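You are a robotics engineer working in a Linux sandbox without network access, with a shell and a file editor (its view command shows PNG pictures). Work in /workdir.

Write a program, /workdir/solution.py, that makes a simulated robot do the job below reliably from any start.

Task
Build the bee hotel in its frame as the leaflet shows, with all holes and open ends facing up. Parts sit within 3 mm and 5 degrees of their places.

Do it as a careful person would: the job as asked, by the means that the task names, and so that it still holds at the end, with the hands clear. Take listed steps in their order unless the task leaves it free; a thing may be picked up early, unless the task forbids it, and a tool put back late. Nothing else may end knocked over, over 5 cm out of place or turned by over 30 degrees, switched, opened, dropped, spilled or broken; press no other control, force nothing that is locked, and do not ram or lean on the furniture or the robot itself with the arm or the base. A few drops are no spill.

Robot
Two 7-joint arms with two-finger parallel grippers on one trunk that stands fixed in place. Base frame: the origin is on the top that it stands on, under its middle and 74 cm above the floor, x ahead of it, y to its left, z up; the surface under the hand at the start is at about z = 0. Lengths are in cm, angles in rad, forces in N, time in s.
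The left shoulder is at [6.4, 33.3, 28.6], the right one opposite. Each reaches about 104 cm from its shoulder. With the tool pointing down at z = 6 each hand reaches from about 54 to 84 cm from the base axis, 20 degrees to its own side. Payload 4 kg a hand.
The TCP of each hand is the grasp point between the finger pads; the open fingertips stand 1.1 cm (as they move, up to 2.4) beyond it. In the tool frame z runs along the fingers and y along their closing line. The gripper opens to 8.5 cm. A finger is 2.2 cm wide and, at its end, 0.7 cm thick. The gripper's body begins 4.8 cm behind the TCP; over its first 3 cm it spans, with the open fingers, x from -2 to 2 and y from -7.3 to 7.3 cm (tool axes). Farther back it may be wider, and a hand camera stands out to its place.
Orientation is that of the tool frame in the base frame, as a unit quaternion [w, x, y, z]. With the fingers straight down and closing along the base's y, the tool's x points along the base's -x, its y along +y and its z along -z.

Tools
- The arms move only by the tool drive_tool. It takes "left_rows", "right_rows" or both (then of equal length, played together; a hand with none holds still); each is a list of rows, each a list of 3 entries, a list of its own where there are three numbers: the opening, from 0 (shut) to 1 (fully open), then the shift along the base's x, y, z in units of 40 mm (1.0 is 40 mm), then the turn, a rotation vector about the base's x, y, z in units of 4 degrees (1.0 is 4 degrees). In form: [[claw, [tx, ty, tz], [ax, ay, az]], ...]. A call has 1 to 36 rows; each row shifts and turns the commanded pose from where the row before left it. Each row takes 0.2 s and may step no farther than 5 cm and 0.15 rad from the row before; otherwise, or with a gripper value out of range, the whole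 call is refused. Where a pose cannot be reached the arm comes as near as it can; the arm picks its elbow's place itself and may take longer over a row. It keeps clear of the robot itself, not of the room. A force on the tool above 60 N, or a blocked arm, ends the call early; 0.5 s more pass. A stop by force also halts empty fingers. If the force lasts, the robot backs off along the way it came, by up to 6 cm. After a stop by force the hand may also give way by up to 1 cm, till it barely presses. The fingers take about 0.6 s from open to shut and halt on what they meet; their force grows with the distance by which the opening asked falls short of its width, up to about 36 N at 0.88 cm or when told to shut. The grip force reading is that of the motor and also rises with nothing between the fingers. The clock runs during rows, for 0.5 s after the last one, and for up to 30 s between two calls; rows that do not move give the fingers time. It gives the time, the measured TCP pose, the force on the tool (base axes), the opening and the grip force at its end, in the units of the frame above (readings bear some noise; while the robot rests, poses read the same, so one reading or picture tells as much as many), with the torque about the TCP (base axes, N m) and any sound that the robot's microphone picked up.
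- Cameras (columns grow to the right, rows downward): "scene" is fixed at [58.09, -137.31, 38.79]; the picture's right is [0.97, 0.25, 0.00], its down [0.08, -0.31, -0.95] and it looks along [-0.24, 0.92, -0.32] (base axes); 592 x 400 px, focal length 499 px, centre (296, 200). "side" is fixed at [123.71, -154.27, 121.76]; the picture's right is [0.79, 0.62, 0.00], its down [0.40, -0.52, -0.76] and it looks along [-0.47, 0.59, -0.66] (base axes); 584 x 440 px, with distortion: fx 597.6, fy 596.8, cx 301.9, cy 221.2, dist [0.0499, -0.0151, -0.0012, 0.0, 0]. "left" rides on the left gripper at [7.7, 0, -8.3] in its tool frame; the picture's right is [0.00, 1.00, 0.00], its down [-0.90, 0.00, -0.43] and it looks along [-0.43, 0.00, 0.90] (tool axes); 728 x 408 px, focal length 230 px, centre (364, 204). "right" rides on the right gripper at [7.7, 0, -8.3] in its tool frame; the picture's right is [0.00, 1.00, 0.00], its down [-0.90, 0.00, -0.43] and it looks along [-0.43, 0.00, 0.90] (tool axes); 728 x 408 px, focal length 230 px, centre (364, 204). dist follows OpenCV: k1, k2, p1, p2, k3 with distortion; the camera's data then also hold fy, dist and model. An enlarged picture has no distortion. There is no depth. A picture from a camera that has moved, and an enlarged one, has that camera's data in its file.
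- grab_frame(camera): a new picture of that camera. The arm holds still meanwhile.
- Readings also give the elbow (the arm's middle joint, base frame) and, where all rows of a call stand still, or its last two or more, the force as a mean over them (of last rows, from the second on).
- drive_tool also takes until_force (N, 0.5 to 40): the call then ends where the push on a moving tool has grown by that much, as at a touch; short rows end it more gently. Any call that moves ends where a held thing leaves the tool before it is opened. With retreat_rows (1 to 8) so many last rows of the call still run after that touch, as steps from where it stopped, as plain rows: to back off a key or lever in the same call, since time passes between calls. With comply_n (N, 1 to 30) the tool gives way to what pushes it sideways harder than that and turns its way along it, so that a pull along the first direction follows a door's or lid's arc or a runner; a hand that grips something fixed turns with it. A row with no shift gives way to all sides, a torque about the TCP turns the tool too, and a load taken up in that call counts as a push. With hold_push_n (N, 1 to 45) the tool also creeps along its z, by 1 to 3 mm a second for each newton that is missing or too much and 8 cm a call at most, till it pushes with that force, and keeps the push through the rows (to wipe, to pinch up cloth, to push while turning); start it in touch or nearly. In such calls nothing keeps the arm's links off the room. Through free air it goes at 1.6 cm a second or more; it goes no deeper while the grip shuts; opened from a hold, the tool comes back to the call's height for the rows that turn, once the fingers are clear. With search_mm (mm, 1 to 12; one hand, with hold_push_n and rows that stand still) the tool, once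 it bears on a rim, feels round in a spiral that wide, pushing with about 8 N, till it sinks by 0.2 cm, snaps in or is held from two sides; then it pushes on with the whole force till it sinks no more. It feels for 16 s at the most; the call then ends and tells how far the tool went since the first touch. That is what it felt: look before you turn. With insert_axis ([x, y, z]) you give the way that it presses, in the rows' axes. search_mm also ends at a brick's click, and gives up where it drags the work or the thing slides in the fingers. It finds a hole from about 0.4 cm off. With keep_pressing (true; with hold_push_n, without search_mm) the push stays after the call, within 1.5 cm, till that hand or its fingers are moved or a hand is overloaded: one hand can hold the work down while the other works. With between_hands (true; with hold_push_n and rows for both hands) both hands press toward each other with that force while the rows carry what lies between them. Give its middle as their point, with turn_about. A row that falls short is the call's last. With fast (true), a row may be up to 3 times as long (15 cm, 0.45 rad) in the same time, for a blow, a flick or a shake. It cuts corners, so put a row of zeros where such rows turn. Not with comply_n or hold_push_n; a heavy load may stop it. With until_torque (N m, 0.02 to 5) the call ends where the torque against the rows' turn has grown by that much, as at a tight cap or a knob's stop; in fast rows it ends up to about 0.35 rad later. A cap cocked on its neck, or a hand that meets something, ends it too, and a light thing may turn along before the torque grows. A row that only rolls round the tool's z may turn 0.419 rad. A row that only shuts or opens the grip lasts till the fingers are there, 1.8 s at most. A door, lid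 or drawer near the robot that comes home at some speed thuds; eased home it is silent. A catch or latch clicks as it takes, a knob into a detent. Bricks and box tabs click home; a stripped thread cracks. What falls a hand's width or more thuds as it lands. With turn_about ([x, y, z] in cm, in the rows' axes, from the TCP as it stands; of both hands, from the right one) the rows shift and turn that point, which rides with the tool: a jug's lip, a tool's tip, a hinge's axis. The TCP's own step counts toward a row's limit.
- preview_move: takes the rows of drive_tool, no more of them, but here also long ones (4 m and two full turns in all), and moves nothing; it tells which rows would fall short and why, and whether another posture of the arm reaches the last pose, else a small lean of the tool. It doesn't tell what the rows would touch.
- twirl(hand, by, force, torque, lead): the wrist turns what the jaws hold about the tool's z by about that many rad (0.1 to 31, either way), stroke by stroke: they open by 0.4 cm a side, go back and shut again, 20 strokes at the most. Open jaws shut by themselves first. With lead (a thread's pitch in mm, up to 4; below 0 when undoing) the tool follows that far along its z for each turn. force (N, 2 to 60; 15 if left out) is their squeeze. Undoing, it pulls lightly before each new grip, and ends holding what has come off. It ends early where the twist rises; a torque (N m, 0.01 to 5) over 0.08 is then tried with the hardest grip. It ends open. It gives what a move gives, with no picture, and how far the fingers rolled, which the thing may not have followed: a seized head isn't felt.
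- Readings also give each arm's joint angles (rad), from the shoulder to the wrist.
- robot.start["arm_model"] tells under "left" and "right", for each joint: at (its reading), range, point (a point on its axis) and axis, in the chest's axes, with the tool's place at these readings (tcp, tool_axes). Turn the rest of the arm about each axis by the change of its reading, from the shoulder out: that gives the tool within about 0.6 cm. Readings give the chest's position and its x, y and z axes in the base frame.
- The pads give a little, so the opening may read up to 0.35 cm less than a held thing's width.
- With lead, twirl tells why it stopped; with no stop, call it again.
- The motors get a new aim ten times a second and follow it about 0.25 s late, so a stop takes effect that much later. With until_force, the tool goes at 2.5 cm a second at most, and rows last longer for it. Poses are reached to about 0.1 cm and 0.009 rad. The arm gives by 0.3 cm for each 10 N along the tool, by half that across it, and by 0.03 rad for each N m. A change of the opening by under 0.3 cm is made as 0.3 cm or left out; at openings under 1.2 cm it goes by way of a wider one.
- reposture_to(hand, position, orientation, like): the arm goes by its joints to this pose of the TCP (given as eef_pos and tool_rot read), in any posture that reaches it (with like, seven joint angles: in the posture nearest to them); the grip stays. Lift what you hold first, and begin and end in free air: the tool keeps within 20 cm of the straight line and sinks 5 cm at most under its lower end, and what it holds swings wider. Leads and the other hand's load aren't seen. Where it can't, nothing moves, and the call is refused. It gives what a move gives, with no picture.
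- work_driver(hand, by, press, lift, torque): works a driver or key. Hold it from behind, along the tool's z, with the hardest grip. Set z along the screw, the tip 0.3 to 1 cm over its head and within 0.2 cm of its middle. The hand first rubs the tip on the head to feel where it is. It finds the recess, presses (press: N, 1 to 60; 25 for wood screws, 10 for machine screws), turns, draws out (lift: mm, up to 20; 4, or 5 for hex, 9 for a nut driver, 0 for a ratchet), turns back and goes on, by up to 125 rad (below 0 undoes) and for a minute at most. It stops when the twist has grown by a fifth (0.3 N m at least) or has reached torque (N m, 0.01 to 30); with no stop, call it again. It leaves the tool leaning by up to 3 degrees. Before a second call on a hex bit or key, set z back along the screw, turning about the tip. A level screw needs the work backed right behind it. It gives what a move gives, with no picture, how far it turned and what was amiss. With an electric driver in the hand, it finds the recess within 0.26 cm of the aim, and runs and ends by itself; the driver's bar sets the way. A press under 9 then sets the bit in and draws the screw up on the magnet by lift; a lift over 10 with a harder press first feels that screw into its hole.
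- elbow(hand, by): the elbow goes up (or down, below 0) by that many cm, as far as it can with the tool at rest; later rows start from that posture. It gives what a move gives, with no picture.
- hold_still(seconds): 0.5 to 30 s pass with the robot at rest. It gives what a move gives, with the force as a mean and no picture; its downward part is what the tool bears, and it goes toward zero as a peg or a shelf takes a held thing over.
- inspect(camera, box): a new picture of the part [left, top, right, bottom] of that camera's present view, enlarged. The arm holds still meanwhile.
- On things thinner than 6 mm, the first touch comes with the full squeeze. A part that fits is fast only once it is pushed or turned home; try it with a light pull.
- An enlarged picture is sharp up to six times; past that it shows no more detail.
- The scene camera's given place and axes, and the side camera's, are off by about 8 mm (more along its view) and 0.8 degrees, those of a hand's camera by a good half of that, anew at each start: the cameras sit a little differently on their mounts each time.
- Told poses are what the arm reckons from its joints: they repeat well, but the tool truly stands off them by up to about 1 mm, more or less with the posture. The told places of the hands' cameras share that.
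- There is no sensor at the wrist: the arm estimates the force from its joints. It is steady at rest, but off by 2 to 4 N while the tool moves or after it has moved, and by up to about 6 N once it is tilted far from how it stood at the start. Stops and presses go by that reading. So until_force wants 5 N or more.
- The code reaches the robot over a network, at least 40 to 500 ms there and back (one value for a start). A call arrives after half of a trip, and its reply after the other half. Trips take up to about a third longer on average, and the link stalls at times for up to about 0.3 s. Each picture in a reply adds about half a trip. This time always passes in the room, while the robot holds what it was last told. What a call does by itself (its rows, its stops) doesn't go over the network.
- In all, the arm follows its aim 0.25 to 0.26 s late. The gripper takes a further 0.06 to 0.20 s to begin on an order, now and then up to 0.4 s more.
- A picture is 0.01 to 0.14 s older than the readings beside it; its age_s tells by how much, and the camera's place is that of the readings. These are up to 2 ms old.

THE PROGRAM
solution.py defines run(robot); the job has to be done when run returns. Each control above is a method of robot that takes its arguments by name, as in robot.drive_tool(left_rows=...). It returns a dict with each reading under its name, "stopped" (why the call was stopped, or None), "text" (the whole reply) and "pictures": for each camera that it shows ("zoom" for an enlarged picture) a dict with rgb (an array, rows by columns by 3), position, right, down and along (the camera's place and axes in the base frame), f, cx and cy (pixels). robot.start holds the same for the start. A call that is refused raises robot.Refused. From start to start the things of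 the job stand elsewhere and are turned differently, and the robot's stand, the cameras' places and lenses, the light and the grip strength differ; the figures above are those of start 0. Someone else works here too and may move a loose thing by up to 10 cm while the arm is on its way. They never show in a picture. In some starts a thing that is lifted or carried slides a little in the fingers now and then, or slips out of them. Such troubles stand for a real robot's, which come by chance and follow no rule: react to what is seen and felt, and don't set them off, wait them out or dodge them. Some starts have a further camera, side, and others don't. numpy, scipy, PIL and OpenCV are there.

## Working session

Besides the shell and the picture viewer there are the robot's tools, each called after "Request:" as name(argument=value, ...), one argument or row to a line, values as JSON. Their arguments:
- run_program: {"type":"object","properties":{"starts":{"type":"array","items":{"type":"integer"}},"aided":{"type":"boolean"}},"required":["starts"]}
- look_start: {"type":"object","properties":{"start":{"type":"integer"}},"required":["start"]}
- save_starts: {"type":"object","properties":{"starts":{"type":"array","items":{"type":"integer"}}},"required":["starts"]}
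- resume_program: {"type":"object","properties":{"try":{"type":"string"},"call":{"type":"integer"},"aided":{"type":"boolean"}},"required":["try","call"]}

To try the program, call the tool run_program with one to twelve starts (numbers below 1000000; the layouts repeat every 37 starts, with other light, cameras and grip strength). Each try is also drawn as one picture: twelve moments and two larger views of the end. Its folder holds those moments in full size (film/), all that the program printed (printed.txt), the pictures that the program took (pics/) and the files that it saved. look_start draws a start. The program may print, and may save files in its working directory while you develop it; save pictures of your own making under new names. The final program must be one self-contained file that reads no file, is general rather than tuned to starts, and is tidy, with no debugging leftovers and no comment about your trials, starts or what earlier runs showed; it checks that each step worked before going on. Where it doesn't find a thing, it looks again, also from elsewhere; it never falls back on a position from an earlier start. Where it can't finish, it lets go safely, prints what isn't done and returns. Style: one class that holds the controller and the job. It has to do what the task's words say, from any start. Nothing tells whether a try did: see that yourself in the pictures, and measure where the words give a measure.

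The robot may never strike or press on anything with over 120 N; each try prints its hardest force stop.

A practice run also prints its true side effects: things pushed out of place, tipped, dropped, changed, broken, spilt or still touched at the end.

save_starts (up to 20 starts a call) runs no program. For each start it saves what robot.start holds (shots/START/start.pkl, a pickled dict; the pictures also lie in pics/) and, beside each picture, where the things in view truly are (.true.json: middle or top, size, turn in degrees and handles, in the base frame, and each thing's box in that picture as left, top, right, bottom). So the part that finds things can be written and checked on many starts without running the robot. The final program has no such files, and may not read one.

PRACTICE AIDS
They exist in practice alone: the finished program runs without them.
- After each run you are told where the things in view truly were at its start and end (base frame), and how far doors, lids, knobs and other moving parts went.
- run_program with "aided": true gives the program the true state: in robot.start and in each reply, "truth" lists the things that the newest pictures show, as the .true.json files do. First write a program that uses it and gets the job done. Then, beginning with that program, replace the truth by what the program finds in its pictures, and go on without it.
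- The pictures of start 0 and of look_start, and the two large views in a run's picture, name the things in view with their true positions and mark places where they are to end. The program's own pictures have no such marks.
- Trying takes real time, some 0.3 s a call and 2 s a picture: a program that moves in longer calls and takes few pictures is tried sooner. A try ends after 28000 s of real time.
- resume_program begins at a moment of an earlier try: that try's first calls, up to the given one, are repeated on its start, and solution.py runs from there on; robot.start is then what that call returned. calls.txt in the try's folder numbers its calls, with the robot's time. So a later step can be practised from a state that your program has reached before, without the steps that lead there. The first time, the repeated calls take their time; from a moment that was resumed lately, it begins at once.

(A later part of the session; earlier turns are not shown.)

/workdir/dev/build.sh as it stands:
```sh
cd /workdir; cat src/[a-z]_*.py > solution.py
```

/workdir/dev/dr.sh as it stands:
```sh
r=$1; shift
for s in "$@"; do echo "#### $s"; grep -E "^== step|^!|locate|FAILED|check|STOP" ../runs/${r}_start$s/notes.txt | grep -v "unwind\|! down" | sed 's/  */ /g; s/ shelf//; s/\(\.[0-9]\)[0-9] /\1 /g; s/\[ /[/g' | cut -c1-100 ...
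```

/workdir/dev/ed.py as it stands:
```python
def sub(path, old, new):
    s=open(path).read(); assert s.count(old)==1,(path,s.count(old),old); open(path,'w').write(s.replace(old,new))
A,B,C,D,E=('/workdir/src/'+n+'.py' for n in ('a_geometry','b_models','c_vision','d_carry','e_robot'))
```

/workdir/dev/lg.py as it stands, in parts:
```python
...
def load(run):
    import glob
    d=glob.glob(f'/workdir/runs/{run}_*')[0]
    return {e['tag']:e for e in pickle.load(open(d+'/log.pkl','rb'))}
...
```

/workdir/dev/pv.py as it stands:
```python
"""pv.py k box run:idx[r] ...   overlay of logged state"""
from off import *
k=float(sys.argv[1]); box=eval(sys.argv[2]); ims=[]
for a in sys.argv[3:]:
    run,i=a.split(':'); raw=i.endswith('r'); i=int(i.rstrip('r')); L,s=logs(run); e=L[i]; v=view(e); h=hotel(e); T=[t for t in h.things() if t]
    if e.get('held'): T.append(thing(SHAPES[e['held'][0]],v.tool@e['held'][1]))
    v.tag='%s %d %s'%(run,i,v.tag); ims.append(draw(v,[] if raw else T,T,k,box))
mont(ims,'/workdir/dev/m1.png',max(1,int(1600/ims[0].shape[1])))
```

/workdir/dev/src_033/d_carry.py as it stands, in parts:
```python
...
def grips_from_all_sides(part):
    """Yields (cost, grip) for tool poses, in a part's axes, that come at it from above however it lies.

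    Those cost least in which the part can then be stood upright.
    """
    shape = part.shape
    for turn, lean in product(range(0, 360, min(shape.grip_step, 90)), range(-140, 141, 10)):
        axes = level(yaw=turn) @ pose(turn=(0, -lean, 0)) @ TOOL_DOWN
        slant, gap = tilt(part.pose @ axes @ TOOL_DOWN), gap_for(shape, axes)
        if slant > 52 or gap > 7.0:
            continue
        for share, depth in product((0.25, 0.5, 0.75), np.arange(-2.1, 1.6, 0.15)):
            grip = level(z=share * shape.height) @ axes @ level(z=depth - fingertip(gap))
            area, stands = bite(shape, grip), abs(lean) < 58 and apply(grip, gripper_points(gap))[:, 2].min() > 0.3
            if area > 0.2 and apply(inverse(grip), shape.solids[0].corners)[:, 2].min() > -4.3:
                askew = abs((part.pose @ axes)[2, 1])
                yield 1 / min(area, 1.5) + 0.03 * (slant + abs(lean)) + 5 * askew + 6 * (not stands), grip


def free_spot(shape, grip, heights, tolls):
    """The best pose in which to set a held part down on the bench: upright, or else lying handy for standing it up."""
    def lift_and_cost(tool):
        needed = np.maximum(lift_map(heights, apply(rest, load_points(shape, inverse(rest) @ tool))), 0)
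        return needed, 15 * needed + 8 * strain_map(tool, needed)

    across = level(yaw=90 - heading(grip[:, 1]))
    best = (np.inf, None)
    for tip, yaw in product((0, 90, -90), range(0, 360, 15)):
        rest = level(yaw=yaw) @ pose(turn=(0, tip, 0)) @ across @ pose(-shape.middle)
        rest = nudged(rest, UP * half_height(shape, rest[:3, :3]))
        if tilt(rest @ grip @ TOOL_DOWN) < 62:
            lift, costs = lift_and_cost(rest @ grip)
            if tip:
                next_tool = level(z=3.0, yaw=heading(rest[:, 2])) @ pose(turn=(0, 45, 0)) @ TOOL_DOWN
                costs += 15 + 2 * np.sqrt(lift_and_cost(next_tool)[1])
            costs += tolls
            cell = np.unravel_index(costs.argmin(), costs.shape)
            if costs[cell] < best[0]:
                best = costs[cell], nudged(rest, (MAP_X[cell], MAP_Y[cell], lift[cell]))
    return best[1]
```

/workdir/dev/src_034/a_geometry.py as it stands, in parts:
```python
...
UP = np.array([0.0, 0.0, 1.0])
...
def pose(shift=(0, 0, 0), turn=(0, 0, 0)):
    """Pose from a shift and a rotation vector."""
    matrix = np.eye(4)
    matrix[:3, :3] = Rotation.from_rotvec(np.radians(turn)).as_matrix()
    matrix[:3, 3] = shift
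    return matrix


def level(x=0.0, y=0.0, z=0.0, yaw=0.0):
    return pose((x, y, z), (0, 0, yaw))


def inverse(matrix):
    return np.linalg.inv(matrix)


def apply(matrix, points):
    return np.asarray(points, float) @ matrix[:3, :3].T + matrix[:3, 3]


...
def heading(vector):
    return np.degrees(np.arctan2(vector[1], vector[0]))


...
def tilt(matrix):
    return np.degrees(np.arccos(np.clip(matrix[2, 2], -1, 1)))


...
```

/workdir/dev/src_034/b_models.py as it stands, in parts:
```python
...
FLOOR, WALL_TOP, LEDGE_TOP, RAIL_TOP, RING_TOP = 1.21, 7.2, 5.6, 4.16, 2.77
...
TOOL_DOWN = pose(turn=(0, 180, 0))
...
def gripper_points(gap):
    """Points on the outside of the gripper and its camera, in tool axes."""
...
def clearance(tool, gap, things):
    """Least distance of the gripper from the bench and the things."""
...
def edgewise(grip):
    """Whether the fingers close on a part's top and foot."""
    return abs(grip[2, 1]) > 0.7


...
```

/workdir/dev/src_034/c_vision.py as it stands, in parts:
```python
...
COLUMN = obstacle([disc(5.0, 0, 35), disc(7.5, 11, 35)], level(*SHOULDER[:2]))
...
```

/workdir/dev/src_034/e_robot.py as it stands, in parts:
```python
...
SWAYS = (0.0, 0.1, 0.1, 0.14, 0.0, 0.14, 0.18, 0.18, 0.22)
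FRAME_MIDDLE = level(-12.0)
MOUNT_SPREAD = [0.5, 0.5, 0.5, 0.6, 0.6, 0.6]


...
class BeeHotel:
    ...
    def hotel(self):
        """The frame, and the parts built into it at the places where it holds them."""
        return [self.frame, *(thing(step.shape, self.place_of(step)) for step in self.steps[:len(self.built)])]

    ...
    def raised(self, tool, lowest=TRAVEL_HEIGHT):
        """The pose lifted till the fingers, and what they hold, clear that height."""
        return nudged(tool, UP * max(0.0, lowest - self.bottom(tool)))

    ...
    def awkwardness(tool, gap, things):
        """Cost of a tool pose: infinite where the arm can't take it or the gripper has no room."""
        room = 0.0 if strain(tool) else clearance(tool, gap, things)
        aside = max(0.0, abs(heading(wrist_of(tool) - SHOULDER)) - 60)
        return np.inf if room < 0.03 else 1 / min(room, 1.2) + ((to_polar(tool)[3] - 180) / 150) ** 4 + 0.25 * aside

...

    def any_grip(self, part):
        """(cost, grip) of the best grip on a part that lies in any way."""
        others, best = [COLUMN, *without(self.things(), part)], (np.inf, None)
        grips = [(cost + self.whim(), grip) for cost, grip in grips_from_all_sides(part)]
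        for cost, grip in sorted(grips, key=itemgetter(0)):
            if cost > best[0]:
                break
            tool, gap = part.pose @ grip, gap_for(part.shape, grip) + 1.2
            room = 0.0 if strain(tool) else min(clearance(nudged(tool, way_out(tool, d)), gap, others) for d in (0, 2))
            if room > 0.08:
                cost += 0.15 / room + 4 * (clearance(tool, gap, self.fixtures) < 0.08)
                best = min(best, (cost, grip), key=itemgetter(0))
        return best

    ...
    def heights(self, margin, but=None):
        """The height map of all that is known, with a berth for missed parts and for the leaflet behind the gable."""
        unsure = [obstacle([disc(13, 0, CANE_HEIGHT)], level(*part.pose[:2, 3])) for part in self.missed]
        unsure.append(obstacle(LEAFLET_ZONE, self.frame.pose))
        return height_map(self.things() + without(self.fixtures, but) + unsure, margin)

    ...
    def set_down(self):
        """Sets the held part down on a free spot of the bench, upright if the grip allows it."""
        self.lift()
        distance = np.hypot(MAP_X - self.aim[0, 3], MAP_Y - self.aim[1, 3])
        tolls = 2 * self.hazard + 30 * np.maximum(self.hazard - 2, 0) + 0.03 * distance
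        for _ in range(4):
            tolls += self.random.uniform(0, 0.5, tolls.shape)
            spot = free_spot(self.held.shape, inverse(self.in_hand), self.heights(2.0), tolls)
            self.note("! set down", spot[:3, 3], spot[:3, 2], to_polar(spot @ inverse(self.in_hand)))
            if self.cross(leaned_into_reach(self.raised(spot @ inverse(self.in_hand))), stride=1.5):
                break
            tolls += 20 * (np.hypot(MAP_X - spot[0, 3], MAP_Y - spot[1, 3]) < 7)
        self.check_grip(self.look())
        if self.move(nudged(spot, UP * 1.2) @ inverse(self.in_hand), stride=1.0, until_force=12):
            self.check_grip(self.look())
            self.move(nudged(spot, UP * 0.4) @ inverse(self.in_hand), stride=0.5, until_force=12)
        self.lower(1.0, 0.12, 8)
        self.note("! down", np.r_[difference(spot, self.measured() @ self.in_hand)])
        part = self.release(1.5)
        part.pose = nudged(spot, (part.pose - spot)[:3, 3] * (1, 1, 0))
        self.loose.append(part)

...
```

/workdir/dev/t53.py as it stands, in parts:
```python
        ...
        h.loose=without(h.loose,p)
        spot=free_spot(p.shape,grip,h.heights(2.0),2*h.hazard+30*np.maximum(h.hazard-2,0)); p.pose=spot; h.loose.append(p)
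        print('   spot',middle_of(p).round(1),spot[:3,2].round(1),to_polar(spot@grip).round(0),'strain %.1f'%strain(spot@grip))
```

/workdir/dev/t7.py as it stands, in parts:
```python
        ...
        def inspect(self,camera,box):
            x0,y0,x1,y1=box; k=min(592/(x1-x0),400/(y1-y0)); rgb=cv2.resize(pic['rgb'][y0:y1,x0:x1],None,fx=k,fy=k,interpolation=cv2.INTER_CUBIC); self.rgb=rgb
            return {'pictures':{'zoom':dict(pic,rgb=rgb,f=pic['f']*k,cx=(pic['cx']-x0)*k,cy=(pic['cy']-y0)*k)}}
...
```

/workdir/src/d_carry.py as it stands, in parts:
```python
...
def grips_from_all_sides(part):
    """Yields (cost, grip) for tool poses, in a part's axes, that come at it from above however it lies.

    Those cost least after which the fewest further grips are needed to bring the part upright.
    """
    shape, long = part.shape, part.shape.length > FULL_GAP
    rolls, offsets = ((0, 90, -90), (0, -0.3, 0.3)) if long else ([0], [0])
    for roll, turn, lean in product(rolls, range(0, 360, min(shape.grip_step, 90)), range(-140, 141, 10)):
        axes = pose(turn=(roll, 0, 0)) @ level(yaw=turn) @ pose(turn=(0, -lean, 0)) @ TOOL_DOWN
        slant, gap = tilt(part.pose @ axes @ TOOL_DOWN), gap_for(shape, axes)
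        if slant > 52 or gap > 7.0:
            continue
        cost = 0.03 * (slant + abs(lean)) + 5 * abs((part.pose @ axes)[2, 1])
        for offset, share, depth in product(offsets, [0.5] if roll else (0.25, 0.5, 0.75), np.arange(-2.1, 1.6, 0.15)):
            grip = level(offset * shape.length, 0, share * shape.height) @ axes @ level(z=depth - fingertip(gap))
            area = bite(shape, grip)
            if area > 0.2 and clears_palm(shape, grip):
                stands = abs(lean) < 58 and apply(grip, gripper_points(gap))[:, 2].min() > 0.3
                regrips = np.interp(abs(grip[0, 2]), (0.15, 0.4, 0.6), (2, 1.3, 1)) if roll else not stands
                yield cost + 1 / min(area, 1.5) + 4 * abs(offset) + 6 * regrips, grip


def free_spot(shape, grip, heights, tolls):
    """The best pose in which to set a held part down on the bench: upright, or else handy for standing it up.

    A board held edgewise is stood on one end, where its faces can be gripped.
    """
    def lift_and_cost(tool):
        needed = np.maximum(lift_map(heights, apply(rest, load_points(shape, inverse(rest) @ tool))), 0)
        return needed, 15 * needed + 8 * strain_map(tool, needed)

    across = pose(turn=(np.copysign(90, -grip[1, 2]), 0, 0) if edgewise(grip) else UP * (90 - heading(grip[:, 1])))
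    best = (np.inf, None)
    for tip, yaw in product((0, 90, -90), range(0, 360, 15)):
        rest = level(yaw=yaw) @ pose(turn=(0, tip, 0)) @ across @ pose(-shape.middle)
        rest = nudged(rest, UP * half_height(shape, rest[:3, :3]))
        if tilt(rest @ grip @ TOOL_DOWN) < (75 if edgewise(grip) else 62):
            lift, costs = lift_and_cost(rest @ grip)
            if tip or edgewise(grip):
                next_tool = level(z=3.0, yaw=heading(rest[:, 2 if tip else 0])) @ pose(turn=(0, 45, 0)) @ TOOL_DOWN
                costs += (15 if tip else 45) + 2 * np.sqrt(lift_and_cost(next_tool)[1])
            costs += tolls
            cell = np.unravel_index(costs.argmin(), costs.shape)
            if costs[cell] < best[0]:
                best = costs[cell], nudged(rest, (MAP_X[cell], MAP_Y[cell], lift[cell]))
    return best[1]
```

```bash
cd /workdir/dev && N=40 sh dr.sh 039 225 230 233 238 | grep -v "check\|== step"
```

```text
#### 225
! FORCED DROP grooved [46.3 -49.0 8.45] #14
 locate grooved [48.2 -49.9 4.92] [1. 0.0 -0.03] 0.9 #18
! rescue grooved 13.1 [45.2 -50.0 5.01] [48.1 -28.0 9.3 299.2 15.1 10.51] #18
! set down [55.7 -73.9 8.7 ] [-0.2 0.9 0. ] [60.6 -39.3 15.6 53.4 40.1 -29.38] #24
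! rescue grooved 3.4 [56.0 -73.8 8.7 ] [59.9 -35.9 12.0 320.9 -25.1 -31.08] #28
 locate grooved [46.3 -49.0 4.21] [0. 0. 1.] -7.0 #33
 locate grooved [12.7 -66.8 8.93] [-0. -1. 0.08] 0.6 #46
! rescue grooved 4.6 [12.7 -63.8 8.68] [37.6 -80.2 10.7 177.7 18.3 43.22] #46
 locate grooved [11.5 -67.3 8.4 ] [0.1 -0.9 0.08] 0.5 #51
 locate grooved [11.5 -67.4 8.42] [0.1 -0.9 0.08] 0.5 #55
 locate grooved [12.8 -53.1 8.81] [0.4 0.8 0.26] 0.3 #63
 locate grooved [6.8 -48.6 9.14] [-0.8 -0.1 -0.49] 0.6 #67
 locate grooved [7.0 -48.7 8.92] [0.8 0.2 0.49] 0.5 #71
 locate grooved [10.2 -50.5 7.76] [0.0 1. 0.03] 0.5 #79
 locate grooved [10.0 -50.5 8.89] [-0.1 0.9 -0.05] 0.4 #83
 locate grooved [10.0 -50.6 8.87] [-0.0 1. -0.05] 0.4 #87
 locate grooved [11.6 -51.4 8.77] [-0.1 -0.9 -0.15] 0.4 #95
 locate grooved [6.3 -47.4 9.46] [0.8 -0.1 0.5 ] 0.5 #99
 locate grooved [11.9 -49.3 10.77] [-0.9 0.3 0.25] 0.5 #103
FAILED RuntimeError('the grooved was not found') #103
! FORCED DROP plain [38. -55. 8.4] #105
 locate plain [37.6 -54. 8.45] [-0. 0.5 0.85] 0.9 #109
! rescue plain 1.6 [37.6 -55.6 5.91] [37.4 -32.4 12.7 122.8 -10.1 -6.45] #109
! FORCED DROP divider [49. -53. 8.42] #122
! FORCED DROP roof board [31.5 -60.9 5.41] #137
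 locate roof board [31.5 -63.1 4.84] [0. 0.0 1. ] 0.9 #141
! FORCED DROP roof board [29. -44. 5.42] #154
 locate roof board [23.2 -41.5 1.4 ] [-0.3 -0.9 0.13] 0.9 #158
FAILED RuntimeError("the roof board can't be gripped as it lies") #158
#### 230
! FORCED DROP grooved [41.5 -65.0 8.45] #14
 locate grooved [41.5 -68.8 4.08] [0.0 -0.0 1. ] 0.9 #18
! FORCED DROP plain [36.5 -61.1 8.44] #37
 locate plain [37.3 -65.5 1.64] [-0.3 -0.8 0.41] 0.9 #41
! rescue plain 18.1 [38.3 -63.0 0.42] [50.8 -42.2 3.6 193.8 -31.1 21.53] #41
! set down [41.4 -34.5 8.7] [0.8 0.5 0. ] [39.1 -2.8 15.1 303.6 50.3 32.93] #47
! rescue plain 3.4 [41.4 -34.4 8.7 ] [40.0 1.7 9.6 208.2 -18.9 35.23] #51
! FORCED DROP divider [49. -59. 8.37] #64
! FORCED DROP roof board [33. -59. 5.4] #79
 locate roof board [30.5 -59.5 2.85] [0.6 0.4 0.54] 0.8 #83
! hover stopped [0.2 2.4 -0.81] #89
FAILED RuntimeError("the roof board can't be gripped as it lies") #96
#### 233
! FORCED DROP grooved [41.5 -69.0 6.05] #14
 locate grooved [41.7 -70.3 3.63] [0.1 -0. 0.99] 0.8 #18
! FORCED DROP plain [38. -55. 8.4] #37
 locate plain [37.4 -49.8 3.63] [-0.7 0.6 0.04] 0.8 #41
! rescue plain 10.5 [39.8 -51.7 3.51] [35.7 -28.7 4.5 80.1 18.6 -0.9 ] #41
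! set down [42.4 -34.5 8.7] [0.8 0.5 0. ] [39.5 -1.1 9.2 301.4 51.1 31.26] #47
! rescue plain 3.4 [42.4 -34.4 8.7 ] [41.4 1.9 9.7 208.0 -23.4 44.14] #51
! FORCED DROP divider [49. -59. 8.41] #64
! FORCED DROP roof board [31.4 -61.0 5.38] #79
 locate roof board [30.7 -59.9 4.46] [0. 0. 1.] 0.8 #83
! FORCED DROP roof board [29. -44. 6.89] #96
 locate roof board [25.6 -42.2 7.22] [-0.7 0.3 0.61] 0.8 #100
! rescue roof board 4.9 [28.8 -43.6 4.51] [21.4 -29.4 11.3 168.6 21.0 -2.98] #100
#### 238
! FORCED DROP grooved [36.5 -64.0 8.45] #14
 locate grooved [35.7 -64.0 2.61] [1. 0.0 -0.01] 0.8 #18
! rescue grooved 10.4 [32.7 -64.2 2.63] [39.5 -42. 3.0 315.9 12.2 13.19] #18
! set down [50.4 -31.5 8.92] [0.8 -0.5 0. ] [47.8 1.6 4.5 238.3 -50.8 31.45] #24
! rescue grooved 3.4 [50.4 -31.4 8.92] [48.9 -1.2 11.6 151.2 19.2 35.08] #28
 locate grooved [68.7 -18.2 7.43] [-0.1 0.6 0.78] 0.5 #33
 locate grooved [81.0 -0.3 7.63] [-0.9 0.2 -0.25] 0.2 #37
 locate grooved [5.1 -43.6 8.7 ] [0.0 0.9 0.11] 0.4 #45
 locate grooved [1.3 -35.9 3.56] [-0.1 -0.2 0.96] 0.6 #49
 locate grooved [0.0 -38.4 5.16] [0.0 0.1 0.99] 0.4 #53
 locate grooved [5.6 -42.3 9.63] [-0.7 -0.7 -0. ] 0.3 #61
 locate grooved [0.3 -35.9 3.79] [-0.0 -0.2 0.96] 0.6 #65
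 locate grooved [-0.2 -38.4 5.17] [0.1 0.0 0.99] 0.4 #69
 locate grooved [5.1 -43.3 8.63] [0.0 0.9 0.11] 0.4 #77
 locate grooved [0.9 -36.0 4.47] [-0.0 -0.3 0.95] 0.6 #81
 locate grooved [-0.3 -38.1 5.1 ] [0.0 0.1 0.99] 0.4 #85
FAILED RuntimeError('the grooved was not found') #85
! FORCED DROP plain [33. -46. 8.4] #87
 locate plain [31.8 -46.3 3.67] [-0.7 0.6 0.08] 0.7 #91
! rescue plain 10.3 [34.2 -48.2 3.43] [29.3 -25.6 4.6 79.3 -40.5 12.78] #91
! set down [49.4 -26.5 8.7] [0.8 -0.5 0. ] [46.9 7.2 9.4 232.8 -47.8 35.37] #97
! rescue plain 3.4 [49.4 -26.5 8.7 ] [49.7 3.3 11.8 146.6 22.0 33.4 ] #101
! FORCED DROP divider [44. -56. 8.49] #114
! FORCED DROP roof board [27.4 -52.7 5.41] #129
 locate roof board [27.2 -54.4 4.54] [0. 0. 1.] 0.9 #133
! FORCED DROP roof board [24. -55. 6.86] #146
 locate roof board [23.7 -55.2 4.65] [0. 0. 1.] 0.8 #150
```

```bash
cd /workdir/dev && for s in 039_start225 039_start238 038_start223 039_start233; do echo "## $s"; awk '/! rescue/{n++} n==1' ../runs/$s/notes.txt | grep "in hand\|down\|STOP\|short" | sed 's/  */ /g' | cut -c1-110 | head -8; done; python pv.py 0.7 None 039_start225:27 039_start225:28 039_start225:29 039_start238:27 039_start238:28 039_start238:29 038_start223:27 038_start223:28 038_start223:29
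```

```text
## 039_start225
 in hand [ 0.02 -0.08 0.01 -0.29 -0.28 -0.67] (1.00,127) (0.92,189) #22
 in hand [ 0.01 -0.09 0.01 -0.43 -0.35 -0.76] (1.00,127) (0.89,186) #24
! set down [ 55.78 -73.9 8.7 ] [-0.26 0.97 0. ] [ 60.66 -39.37 15.66 53.41 40.17 -29.38] #24
 in hand [-0.04 -0.08 0.07 -1.02 -0.57 -1.26] (1.00,128) (0.96,286) #26
 in hand [-0.02 -0.09 0.14 -1.09 -0.52 -1.29] (1.00,128) (0.93,284) #28
! down [ 0.27 0.03 -0. 0.03 -0.47 0.07] #28
## 039_start238
 in hand [-0.03 -0.05 0.07 -0.1 0.4 -0.05] (0.98,56) (0.87,167) #22
 in hand [-0.02 -0.06 0.07 -0.09 0.43 0.02] (1.00,56) (0.90,167) #24
! set down [ 50.4 -31.5 8.92] [ 0.87 -0.5 0. ] [ 47.87 1.63 4.54 238.34 -50.87 31.45] #24
 in hand [ 0.04 -0.06 -0.08 0.68 0.66 0.38] (0.96,56) (0.96,276) #26
 in hand [ 0.11 -0.03 -0.09 1.04 0.79 0.47] (0.78,57) (0.96,275) #28
! down [ 0.03 0.03 -0.17 -0.05 0.27 0.01] #28
## 038_start223
 in hand [ 0. -0.01 -0. 0.22 0.11 0.35] (0.86,144) (0.84,203) #22
 in hand [ 0.03 0.02 -0.02 0.38 0.16 0.7 ] (0.83,145) (0.89,197) #24
! set down [ 24.4 -61.5 8.7] [ 0.87 -0.5 0. ] [ 36.2 -53.64 9.52 294.51 -45.55 -20.41] #24
 in hand [ 0.01 -0.01 -0.03 0.52 0.02 0.65] (0.82,144) (0.93,204) #26
 in hand [ 0.02 -0.05 -0.04 0.77 0.03 0.59] (0.80,152) (0.82,189) #28
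! down [ 0.1 0.06 0.09 0.22 0.11 -0.28] #28
## 039_start233
 in hand [ 0.01 -0.03 0.03 -0.18 0.12 0.1 ] (0.91,149) (0.93,133) #45
 in hand [ 0.01 -0.03 0.04 -0.24 0.13 0.18] (0.91,149) (0.94,133) #47
! set down [ 42.4 -34.5 8.7] [0.87 0.5 0. ] [ 39.51 -1.15 9.25 301.47 51.16 31.26] #47
 in hand [-0.02 -0.03 -0.03 -0.02 0.1 0.13] (0.93,149) (0.99,195) #49
 in hand [-0.02 -0.01 -0. 0.18 0.09 0.03] (0.93,149) (0.97,194) #51
! down [ 0.05 0.04 0.05 -0.08 0.04 0.41] #51
```

View /workdir/dev/m1.png

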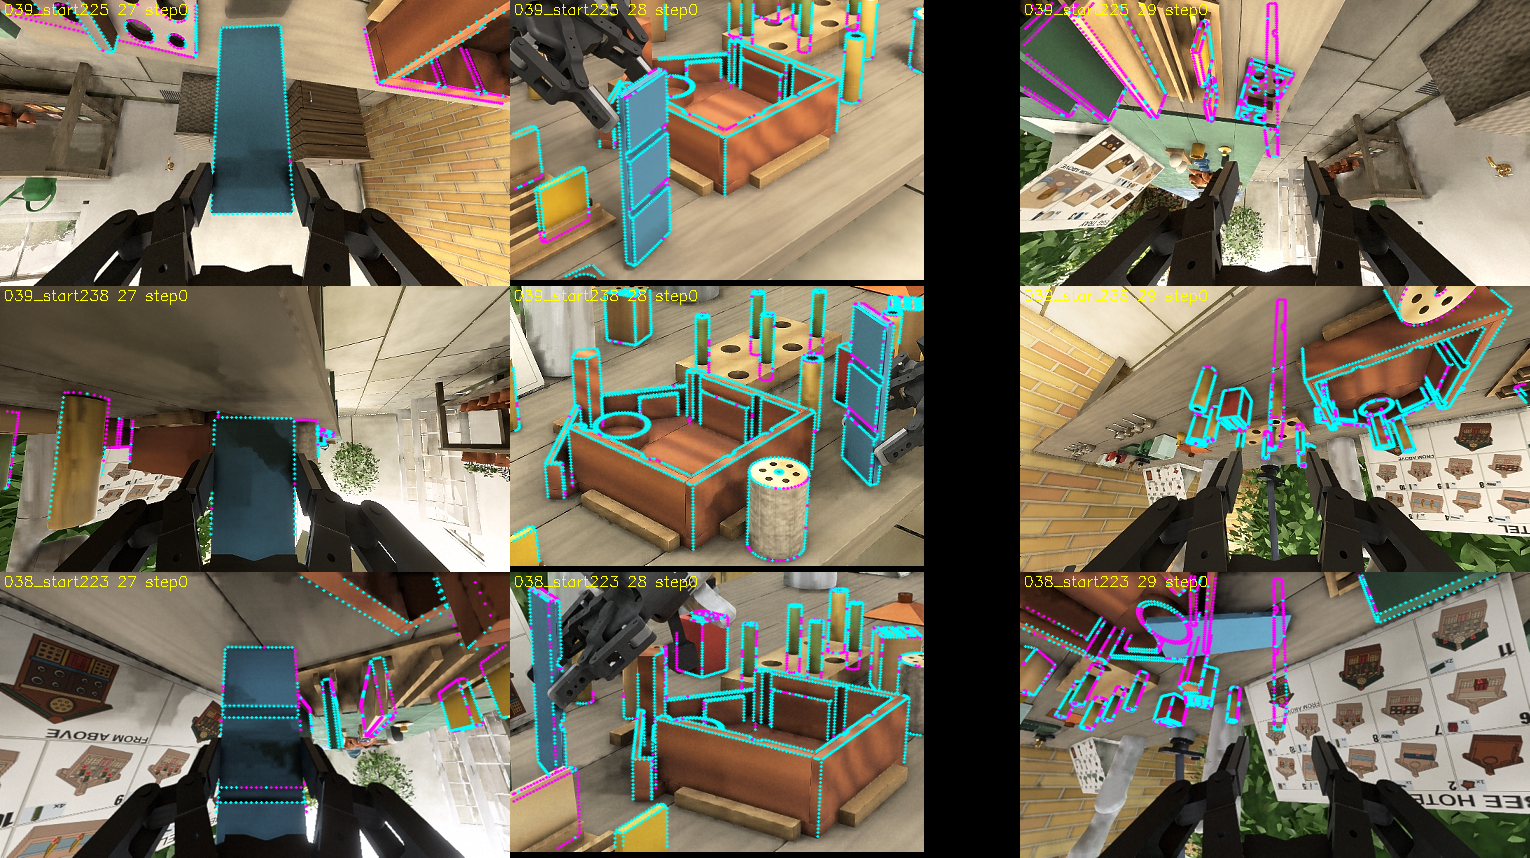

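```bash
cd /workdir/runs && sed -n '50,64p' 039_start225/calls.txt | cut -c1-200; python - <<'E'
import pickle,numpy as np
np.set_printoptions(precision=2,suppress=True,linewidth=200)
for r in ('039_start225','039_start238','038_start223','039_start233'):
    T=pickle.load(open(r+'/trace.pkl','rb'))
    i=[k for k,t in enumerate(T) if t[2].get('until_force')==8 and abs(t[8]-6)<0.3][0]
    print(r)
    for t in T[i-1:i+5]: print('  ',t[1],t[2],t[3],t[4],t[7],t[8],bool(t[10]))
E
```

```text
50 116.4 s drive_tool
51 116.6 s grab_frame
52 118.3 s drive_tool
53 120.0 s drive_tool
54 120.2 s grab_frame
55 121.8 s drive_tool
56 126.9 s drive_tool
57 127.1 s grab_frame
58 127.4 s inspect
59 129.2 s drive_tool
60 129.4 s grab_frame
61 129.8 s inspect
62 138.8 s drive_tool
63 139.9 s drive_tool
64 140.1 s grab_frame
039_start225
   3 {'until_force': 12} 148.9 [52.94, -71.46, 16.22] [-0.2, -1.9, 0.2] 6.01 False
   9 {'until_force': 8} 151.4 [53.04, -71.43, 15.7] [0.9, -2.7, 7.1] 6.01 False
   2 {} 153.1 [53.04, -71.41, 15.69] [0.8, -2.8, 0.3] 7.49 False
   9 {} 155.6 [52.9, -71.45, 22.97] [-0.6, -1.8, -0.7] 7.49 False
   43 {} 166.6 [54.61, -68.22, 21.76] [-0.5, -2.2, 1.0] 5.02 False
   35 {} 175.4 [41.78, -66.91, 22.41] [-0.1, 0.3, 0.6] 8.48 False
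039_start238
   3 {'until_force': 12} 134.2 [53.76, -31.75, 4.99] [-1.4, 1.8, -1.7] 5.99 False
   9 {'until_force': 8} 136.7 [53.74, -31.74, 4.39] [-3.0, 1.6, 5.0] 5.99 False
   2 {} 138.3 [53.73, -31.74, 4.39] [-1.7, 1.1, -1.0] 7.49 False
   23 {} 143.5 [53.7, -31.75, 25.17] [-1.1, 0.4, -1.9] 7.49 False
   16 {} 148.4 [54.95, -34.08, 22.08] [-2.0, -0.2, 0.4] 5.0 False
   13 {} 152.2 [41.99, -37.93, 22.45] [0.9, -2.0, -0.6] 8.48 False
038_start223
   3 {'until_force': 12} 139.9 [27.6, -62.17, 9.91] [1.7, 0.5, 3.5] 6.0 False
   9 {'until_force': 8} 142.0 [27.62, -62.13, 9.59] [1.7, 0.5, 3.3] 6.0 True
   6 {'until_force': 8} 143.7 [27.61, -62.13, 9.6] [1.6, 0.8, 2.1] 6.0 True
   2 {} 145.1 [27.54, -62.2, 9.61] [1.9, -0.9, 1.1] 7.49 False
   15 {} 148.8 [27.56, -62.13, 23.01] [1.2, 0.7, 0.2] 7.49 False
   16 {} 153.8 [29.52, -64.37, 21.73] [-0.2, -0.4, 0.5] 5.02 False
039_start233
   3 {'until_force': 12} 243.9 [45.46, -33.72, 9.68] [0.6, 1.5, 0.6] 6.01 False
   9 {'until_force': 8} 246.1 [45.48, -33.71, 9.32] [1.1, 0.3, 1.9] 6.01 True
   6 {'until_force': 8} 247.7 [45.5, -33.72, 9.31] [1.3, 0.1, 1.9] 6.01 True
   2 {} 249.2 [45.5, -33.72, 9.31] [1.4, 0.3, 1.4] 7.52 False
   14 {} 252.6 [45.46, -33.77, 22.14] [1.9, -0.7, -0.7] 7.52 False
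   22 {} 258.7 [47.38, -31.58, 22.02] [1.0, 0.3, 0.7] 4.99 False
```

```bash
cd /workdir && grep -n "151\.\|148\.\|153\." runs/039_start225/calls.txt | head -4; cat > solution.py <<'E'
import cv2, numpy as np
def run(robot):
    ims=[]
    def snap(tag):
        r=robot.inspect(camera='scene', box=[220,180,400,340]); im=cv2.resize(r['pictures']['zoom']['rgb'][:,:,::-1],(300,267)); cv2.putText(im,tag,(3,14),0,0.5,(0,255,255),1); ims.append(im)
        print(tag,[(t['centre'],t['tilt'],t['yaw']) for t in r.get('truth',[]) if 'grooved' in t['name']])
    snap('down')
    g=7.5/8.5
    r=robot.drive_tool(right_rows=[[g,[0,0,0],[0,0,0]]]*2); snap('open')
    robot.hold_still(seconds=2); snap('wait')
    for k in range(2):
        r=robot.drive_tool(right_rows=[[g,[0,0,0.24],[0,0,0]]]*4); snap('up')
    cv2.imwrite('snap.png',np.hstack(ims))
E
```

```text
69:69 148.9 s drive_tool
70:70 151.4 s drive_tool
71:71 153.1 s drive_tool
381:381 1148.9 s drive_tool
```

Request:
resume_program(
  try="039_start225",
  call=70,
  aided=true,
)

```text
start 225: the program ran to its end; ended at 160 s after 9 calls; force stops 0; side effects: wj bees grooved shelf on the floor; picture: runs/040_start225/film.png
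truly, at the start (base frame, cm): grooved shelf board middle [41.5, -79.0, 3.6], turned 90.0 degrees; plain shelf board middle [36.5, -79.0, 3.6], turned 90.0 degrees; divider board middle [46.5, -83.7, 3.6], turned 90.0 degrees; drilled block middle [15.4, -36.4, 3.7], turned -127.0 degrees; roof board middle [31.5, -79.0, 5.0], turned 90.0 degrees; divider board middle [46.5, -74.3, 3.6], turned 90.0 degrees; drilled block middle [23.1, -16.5, 3.7], turned 95.0 degrees; roof board middle [26.5, -79.0, 5.0], turned 90.0 degrees; lacewing block middle [44.1, -0.9, 3.7], turned 153.0 degrees; cane plate middle [55.7, -84.7, 1.7], turned -97.0 degrees; thick bamboo cane middle [20.0, -59.3, 4.5], turned -57.0 degrees; thin bamboo cane middle [29.0, -29.5, 4.5], turned 90.0 degrees; thin bamboo cane middle [35.0, -23.7, 4.5], turned 90.0 degrees; thick bamboo cane middle [42.4, -19.1, 4.5], turned 113.0 degrees; thick bamboo cane middle [48.9, -31.2, 4.5], turned 149.0 degrees; thin bamboo cane middle [29.0, -17.9, 4.5], turned 90.0 degrees
truly, at the end (base frame, cm): grooved shelf board middle [83.4, -57.0, -71.0], turned 36.0 degrees; plain shelf board middle [36.5, -79.0, 3.6], turned 90.0 degrees; divider board middle [46.5, -83.7, 3.6], turned 90.0 degrees; drilled block middle [15.4, -36.4, 3.7], turned -127.0 degrees; roof board middle [31.5, -79.0, 5.0], turned 90.0 degrees; divider board middle [46.5, -74.3, 3.6], turned 90.0 degrees; drilled block middle [23.1, -16.5, 3.7], turned 95.0 degrees; roof board middle [26.5, -79.0, 5.0], turned 90.0 degrees; lacewing block middle [44.1, -0.9, 3.7], turned 153.0 degrees; cane plate middle [55.7, -84.7, 1.7], turned -97.0 degrees; thick bamboo cane middle [20.0, -59.3, 4.5], turned -57.0 degrees; thin bamboo cane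 middle [29.0, -29.5, 4.5], turned 90.0 degrees; thin bamboo cane middle [35.0, -23.7, 4.5], turned 90.0 degrees; thick bamboo cane middle [42.4, -19.1, 4.5], turned 113.0 degrees; thick bamboo cane middle [48.9, -31.2, 4.5], turned 149.0 degrees; thin bamboo cane middle [29.0, -17.9, 4.5], turned 90.0 degrees
down [([55.1, -70.9, 8.7], 90, -166.0)]
open [([62.2, -69.2, 5.3], 90, -166.0)]
wait [([83.4, -57.0, -71.0], 0, 36.0)]
up [([83.4, -57.0, -71.0], 0, 36.0)]
up [([83.4, -57.0, -71.0], 0, 36.0)]
```

```bash
cd /workdir/dev && python - <<'E'
from ed import *
sub(D,'''    """The best pose in which to set a held part down on the bench: upright, or else handy for standing it up.

    A board held edgewise is stood on one end, where its faces can be gripped.
    """
''','''    """The best pose in which to set a held part down on the bench: upright, or else lying handy for standing it up."""
''')
sub(D,'''    across = pose(turn=(np.copysign(90, -grip[1, 2]), 0, 0) if edgewise(grip) else UP * (90 - heading(grip[:, 1])))
''','''    across = level(yaw=90 - heading(grip[:, 1]))
''')
sub(D,'''            if tip or edgewise(grip):
                next_tool = level(z=3.0, yaw=heading(rest[:, 2 if tip else 0])) @ pose(turn=(0, 45, 0)) @ TOOL_DOWN
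                costs += (15 if tip else 45) + 2 * np.sqrt(lift_and_cost(next_tool)[1])
''','''            if tip:
                next_tool = level(z=3.0, yaw=heading(rest[:, 2])) @ pose(turn=(0, 45, 0)) @ TOOL_DOWN
                costs += 15 + 2 * np.sqrt(lift_and_cost(next_tool)[1])
''')
sub(D,"< (75 if edgewise(grip) else 62):","< 62:")
sub(D,'''                stands = abs(lean) < 58 and apply(grip, gripper_points(gap))[:, 2].min() > 0.3
                regrips = np.interp(abs(grip[0, 2]), (0.15, 0.4, 0.6), (2, 1.3, 1)) if roll else not stands
                yield cost + 1 / min(area, 1.5) + 4 * abs(offset) + 6 * regrips, grip
''','''                stands = not roll and abs(lean) < 58 and apply(grip, gripper_points(gap))[:, 2].min() > 0.3
                yield cost + 1 / min(area, 1.5) + 4 * abs(offset) + 6 * (not stands), grip
''')
sub(D,"    Those cost least after which the fewest further grips are needed to bring the part upright.\n","    Those cost least in which the part can then be stood upright.\n")
sub(E,'''    def any_grip(self, part):
''','''    def prop(self, shape, grip):
        """(cost, pose) of the best way to lean a shelf held edgewise in the frame, so that its faces can be gripped."""
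        best = (np.inf, None)
        for y, yaw, tip in product((0, -3.5, 3.5), (-90, 90), (-90, 90)):
            middle = self.frame.pose @ PROP @ level(-shape.width / 2, y, shape.length / 2, yaw)
            spot = middle @ pose(turn=(0, tip, 0)) @ pose(-shape.middle)
            cost = self.awkwardness(spot @ grip, shape.height + 1.5, [COLUMN, *self.hotel()])
            if tilt(spot @ grip @ TOOL_DOWN) < 72 and cost <= best[0]:
                best = cost, spot
        return best

    def any_grip(self, part):
''')
sub(E,'''                cost += 0.15 / room + 4 * (clearance(tool, gap, self.fixtures) < 0.08)
''','''                cost += 0.15 / room + 4 * (clearance(tool, gap, self.fixtures) < 0.08)
                cost += self.prop(part.shape, grip)[0] if edgewise(grip) else 0.0
''')
sub(E,'''        """Sets the held part down on a free spot of the bench, upright if the grip allows it."""
''','''        """Sets the held part down on a free spot, upright if the grip allows it."""
''')
sub(E,'''            spot = free_spot(self.held.shape, inverse(self.in_hand), self.heights(2.0), tolls)
''','''            shape, grip = self.held.shape, inverse(self.in_hand)
            spot = self.prop(shape, grip)[1] if edgewise(grip) else free_spot(shape, grip, self.heights(2.0), tolls)
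''')
sub(E,"self.raised(spot @ inverse(self.in_hand))), stride=1.5)","self.raised(spot @ grip)), stride=1.5)")
sub(E,"FRAME_MIDDLE = level(-12.0)\n","FRAME_MIDDLE = level(-12.0)\nPROP = pose((-2.65, 0, FLOOR), (0, 12, 0))\n")
E
python - <<'E'
from ed import *
sub(E,'''        best = (np.inf, None)
        for y, yaw, tip in product((0, -3.5, 3.5), (-90, 90), (-90, 90)):
            middle = self.frame.pose @ PROP @ level(-shape.width / 2, y, shape.length / 2, yaw)
            spot = middle @ pose(turn=(0, tip, 0)) @ pose(-shape.middle)
            cost = self.awkwardness(spot @ grip, shape.height + 1.5, [COLUMN, *self.hotel()])
            if tilt(spot @ grip @ TOOL_DOWN) < 72 and cost <= best[0]:
                best = cost, spot
        return best
''','''        on_end, ways = pose(turn=(0, np.copysign(90, grip[0, 2]), 0)) @ pose(-shape.middle), []
        for y, yaw in product((0, -3.5, 3.5), (-90, 90)):
            spot = self.frame.pose @ PROP @ level(-shape.width / 2, y, shape.length / 2, yaw) @ on_end
            cost = self.awkwardness(spot @ grip, shape.height + 1.5, [COLUMN, *self.hotel()])
            ways.append((cost if tilt(spot @ grip @ TOOL_DOWN) < 72 else np.inf, spot))
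        return min(ways, key=lambda way: (way[0], tilt(way[1] @ grip @ TOOL_DOWN)))
''')
E
sh build.sh; sed -i 's/spot=free_spot(/spot=h.prop(p.shape,grip)[1] if edgewise(grip) else free_spot(/' t53.py; sed -i 's/^cases=\[/cases=[(3,0,(48.2,-49.9,4.92),(1,0,-.03),23),(3,0,(48.2,-48.1,4.92),(1,0,-.03),-23),(16,0,(35.7,-64,3.1),(1,0,0),0),(2,1,(30.9,-69.4,3.1),(-.99,-.1,0),0),/' t53.py; python t53.py
```

```text
case 3 0 (48.2, -49.9, 4.92)
   grip gap 6.0 bite 0.43 [ 44. -16.   9. 286.   2.   2.] [6.  2.1 3. ] 2s place (inf, 0)
   spot [ 51.8 -52.5   9.8] [-0. -1.  0.] [ 49. -23.  16. 203.  23. -53.] strain 0.0
   grip gap 1.0 bite 6.09 [ 51. -25.  13. 289.  42.  29.] [ 2.9 -0.   5. ] 1s place (np.float64(2.1467611599708323), 0)
case 3 0 (48.2, -48.1, 4.92)
   grip gap 6.0 bite 0.43 [ 47. -25.   9. 115.  -3.   0.] [-6.   2.1  3. ] 2s place (inf, 0)
   spot [ 51.8 -52.5   9.8] [0. 1. 0.] [ 49. -23.  16. 203.  23. -53.] strain 0.0
   grip gap 1.0 bite 6.09 [ 50. -21.  13. 116. -50. -10.] [-2.9  0.   5. ] 1s place (np.float64(1.913573395021263), 0)
case 16 0 (35.7, -64, 3.1)
   the grooved shelf can't be gripped as it lies 2.1037185192108154
case 2 1 (30.9, -69.4, 3.1)
   grip gap 6.0 bite 1.97 [ 43. -55.   4. 151. -20. -35.] [-0.9  1.1  3. ] 2s place (inf, 0)
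   spot [ 41.8 -52.5   9.8] [0. 1. 0.] [ 40. -29.  11.  29.  19. -33.] strain 0.0
   grip gap 1.0 bite 6.09 [ 40. -26.  13. 121. -49. -14.] [-2.9  0.   5. ] 1s place (inf, 0)
   spot [ 43. -63.   3.] [0. 0. 1.] [ 49. -36.   5. 231. -31.  25.] strain 0.0
   grip gap 1.0 bite 4.50 [ 48. -39.   6. 234.  -0.   0.] [-0.   0.   6.2] 0s place (np.float64(0.8497035189586392), 0)
case 1 1 (41.92, -69.28, 3.1)
   grip gap 6.0 bite 1.59 [ 51. -45.   5. 321.  -6.  -8.] [-0.3  1.6  3. ] 1s place (inf, 0)
   spot [ 51.8 -52.5   9.8] [0. 1. 0.] [ 48. -24.  10. 204.  27. -62.] strain 0.0
   grip gap 1.0 bite 6.09 [ 50. -21.  13. 116. -50. -10.] [-2.9  0.   5. ] 1s place (np.float64(0.8602273960295204), 0)
case 4 1 (40.05, -69.94, 3.1)
   grip gap 6.0 bite 1.59 [ 50. -47.   5. 317.  -7.  -7.] [-0.3  1.6  3. ] 1s place (inf, 0)
   spot [ 51.8 -52.5   9.8] [0. 1. 0.] [ 48. -24.  10. 204.  27. -62.] strain 0.0
   grip gap 1.0 bite 6.09 [ 50. -21.  13. 116. -50. -10.] [-2.9  0.   5. ] 1s place (np.float64(0.8602273960295204), 0)
case 7 1 (43.2, -49, 7.84)
   grip gap 6.0 bite 1.59 [ 40. -23.   9. 291.  -9.  -4.] [-0.3  1.6  3. ] 1s place (inf, 0)
   spot [ 51.8 -52.5   9.8] [0. 1. 0.] [ 48. -24.  10. 204.  27. -62.] strain 0.0
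   grip gap 1.0 bite 6.09 [ 50. -21.  13. 116. -50. -10.] [-2.9  0.   5. ] 1s place (np.float64(0.8602273960295204), 0)
case 0 1 (37, -70.3, 3.1)
   grip gap 6.0 bite 1.59 [ 48. -50.   5. 320.  -6.  -8.] [-0.3  1.6  3. ] 1s place (inf, 0)
   spot [ 51.8 -52.5   9.8] [0. 1. 0.] [ 48. -24.  10. 204.  27. -62.] strain 0.0
   grip gap 1.0 bite 6.09 [ 50. -21.  13. 116. -50. -10.] [-2.9  0.   5. ] 1s place (np.float64(0.8602273960295204), 0)
case 0 0 (47, -64, 0.5)
   the grooved shelf can't be gripped as it lies 1.509641170501709
case 2 0 (47, -49, 0.5)
   the grooved shelf can't be gripped as it lies 2.2370431423187256
case 2 0 (33, -49, 7.7)
   grip gap 6.0 bite 1.53 [ 32. -31.   9. 166.  10.  39.] [-1.1  1.3  3. ] 1s place (inf, 0)
   spot [ 41.8 -52.5   9.8] [0. 1. 0.] [ 40. -29.  11. 209.  19. -33.] strain 0.0
   grip gap 1.0 bite 6.09 [ 40. -26.  13. 121. -49. -14.] [-2.9  0.   5. ] 1s place (np.float64(1.901027945774389), 0)
```

```bash
cd /workdir; ls; ls dev | head -120; wc -l src/*; cat dev/build.sh dev/final.sh
```

```text
dev
pics
runs
shots
solution.py
src
start0
ba.py
base.py
build.sh
cal0.npy
cal0b.npy
cal0c.npy
dr.py
dr.sh
drop.py
e1.py
e2.py
e3.py
e4.py
e5.py
e6.py
e7.py
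ed.py
ff2.py
ff3.py
final.sh
fitframe.py
flip.py
fpad.py
fparts.py
fparts2.py
frame.json
frame2.json
geo.py
lg.py
m1.png
m2.png
mont.py
o1.txt
o2.txt
off.py
pv.py
rep.py
sol_014.py
src_014
src_016
src_018
src_019
src_024
src_027
src_030
src_031
src_032
src_033
src_034
sv.py
t1.png
t1.py
t10.py
t11.py
t12.py
t13.py
t14.py
t15.py
t16.py
t17.py
t18.py
t19.py
t2.png
t2.py
t20.py
t21.py
t22.py
t23.py
t24.py
t25.py
t3.png
t3.py
t30.py
t31.py
t32.py
t33.py
t34.py
t35.py
t36.py
t37.py
t38.py
t39.py
t4.py
t40.py
t41.py
t42.py
t43.py
t44.py
t45.py
t46.py
t47.py
t47a.py
t48.py
t49.py
t5.py
t50.py
t51.py
t52.py
t53.py
t6.py
t7.py
t8.py
t9.py
tr.py
truth.py
   161 src/a_geometry.py
   292 src/b_models.py
   288 src/c_vision.py
   277 src/d_carry.py
   893 src/e_robot.py
    34 src/z_dev.py
  1945 total
cd /workdir; cat src/[a-z]_*.py > solution.py
cd /workdir; cat src/[a-e]_*.py | grep -v 'self\.note(' > solution.py
printf '\n\ndef run(robot):\n    BeeHotel(robot).build()\n' >> solution.py
```

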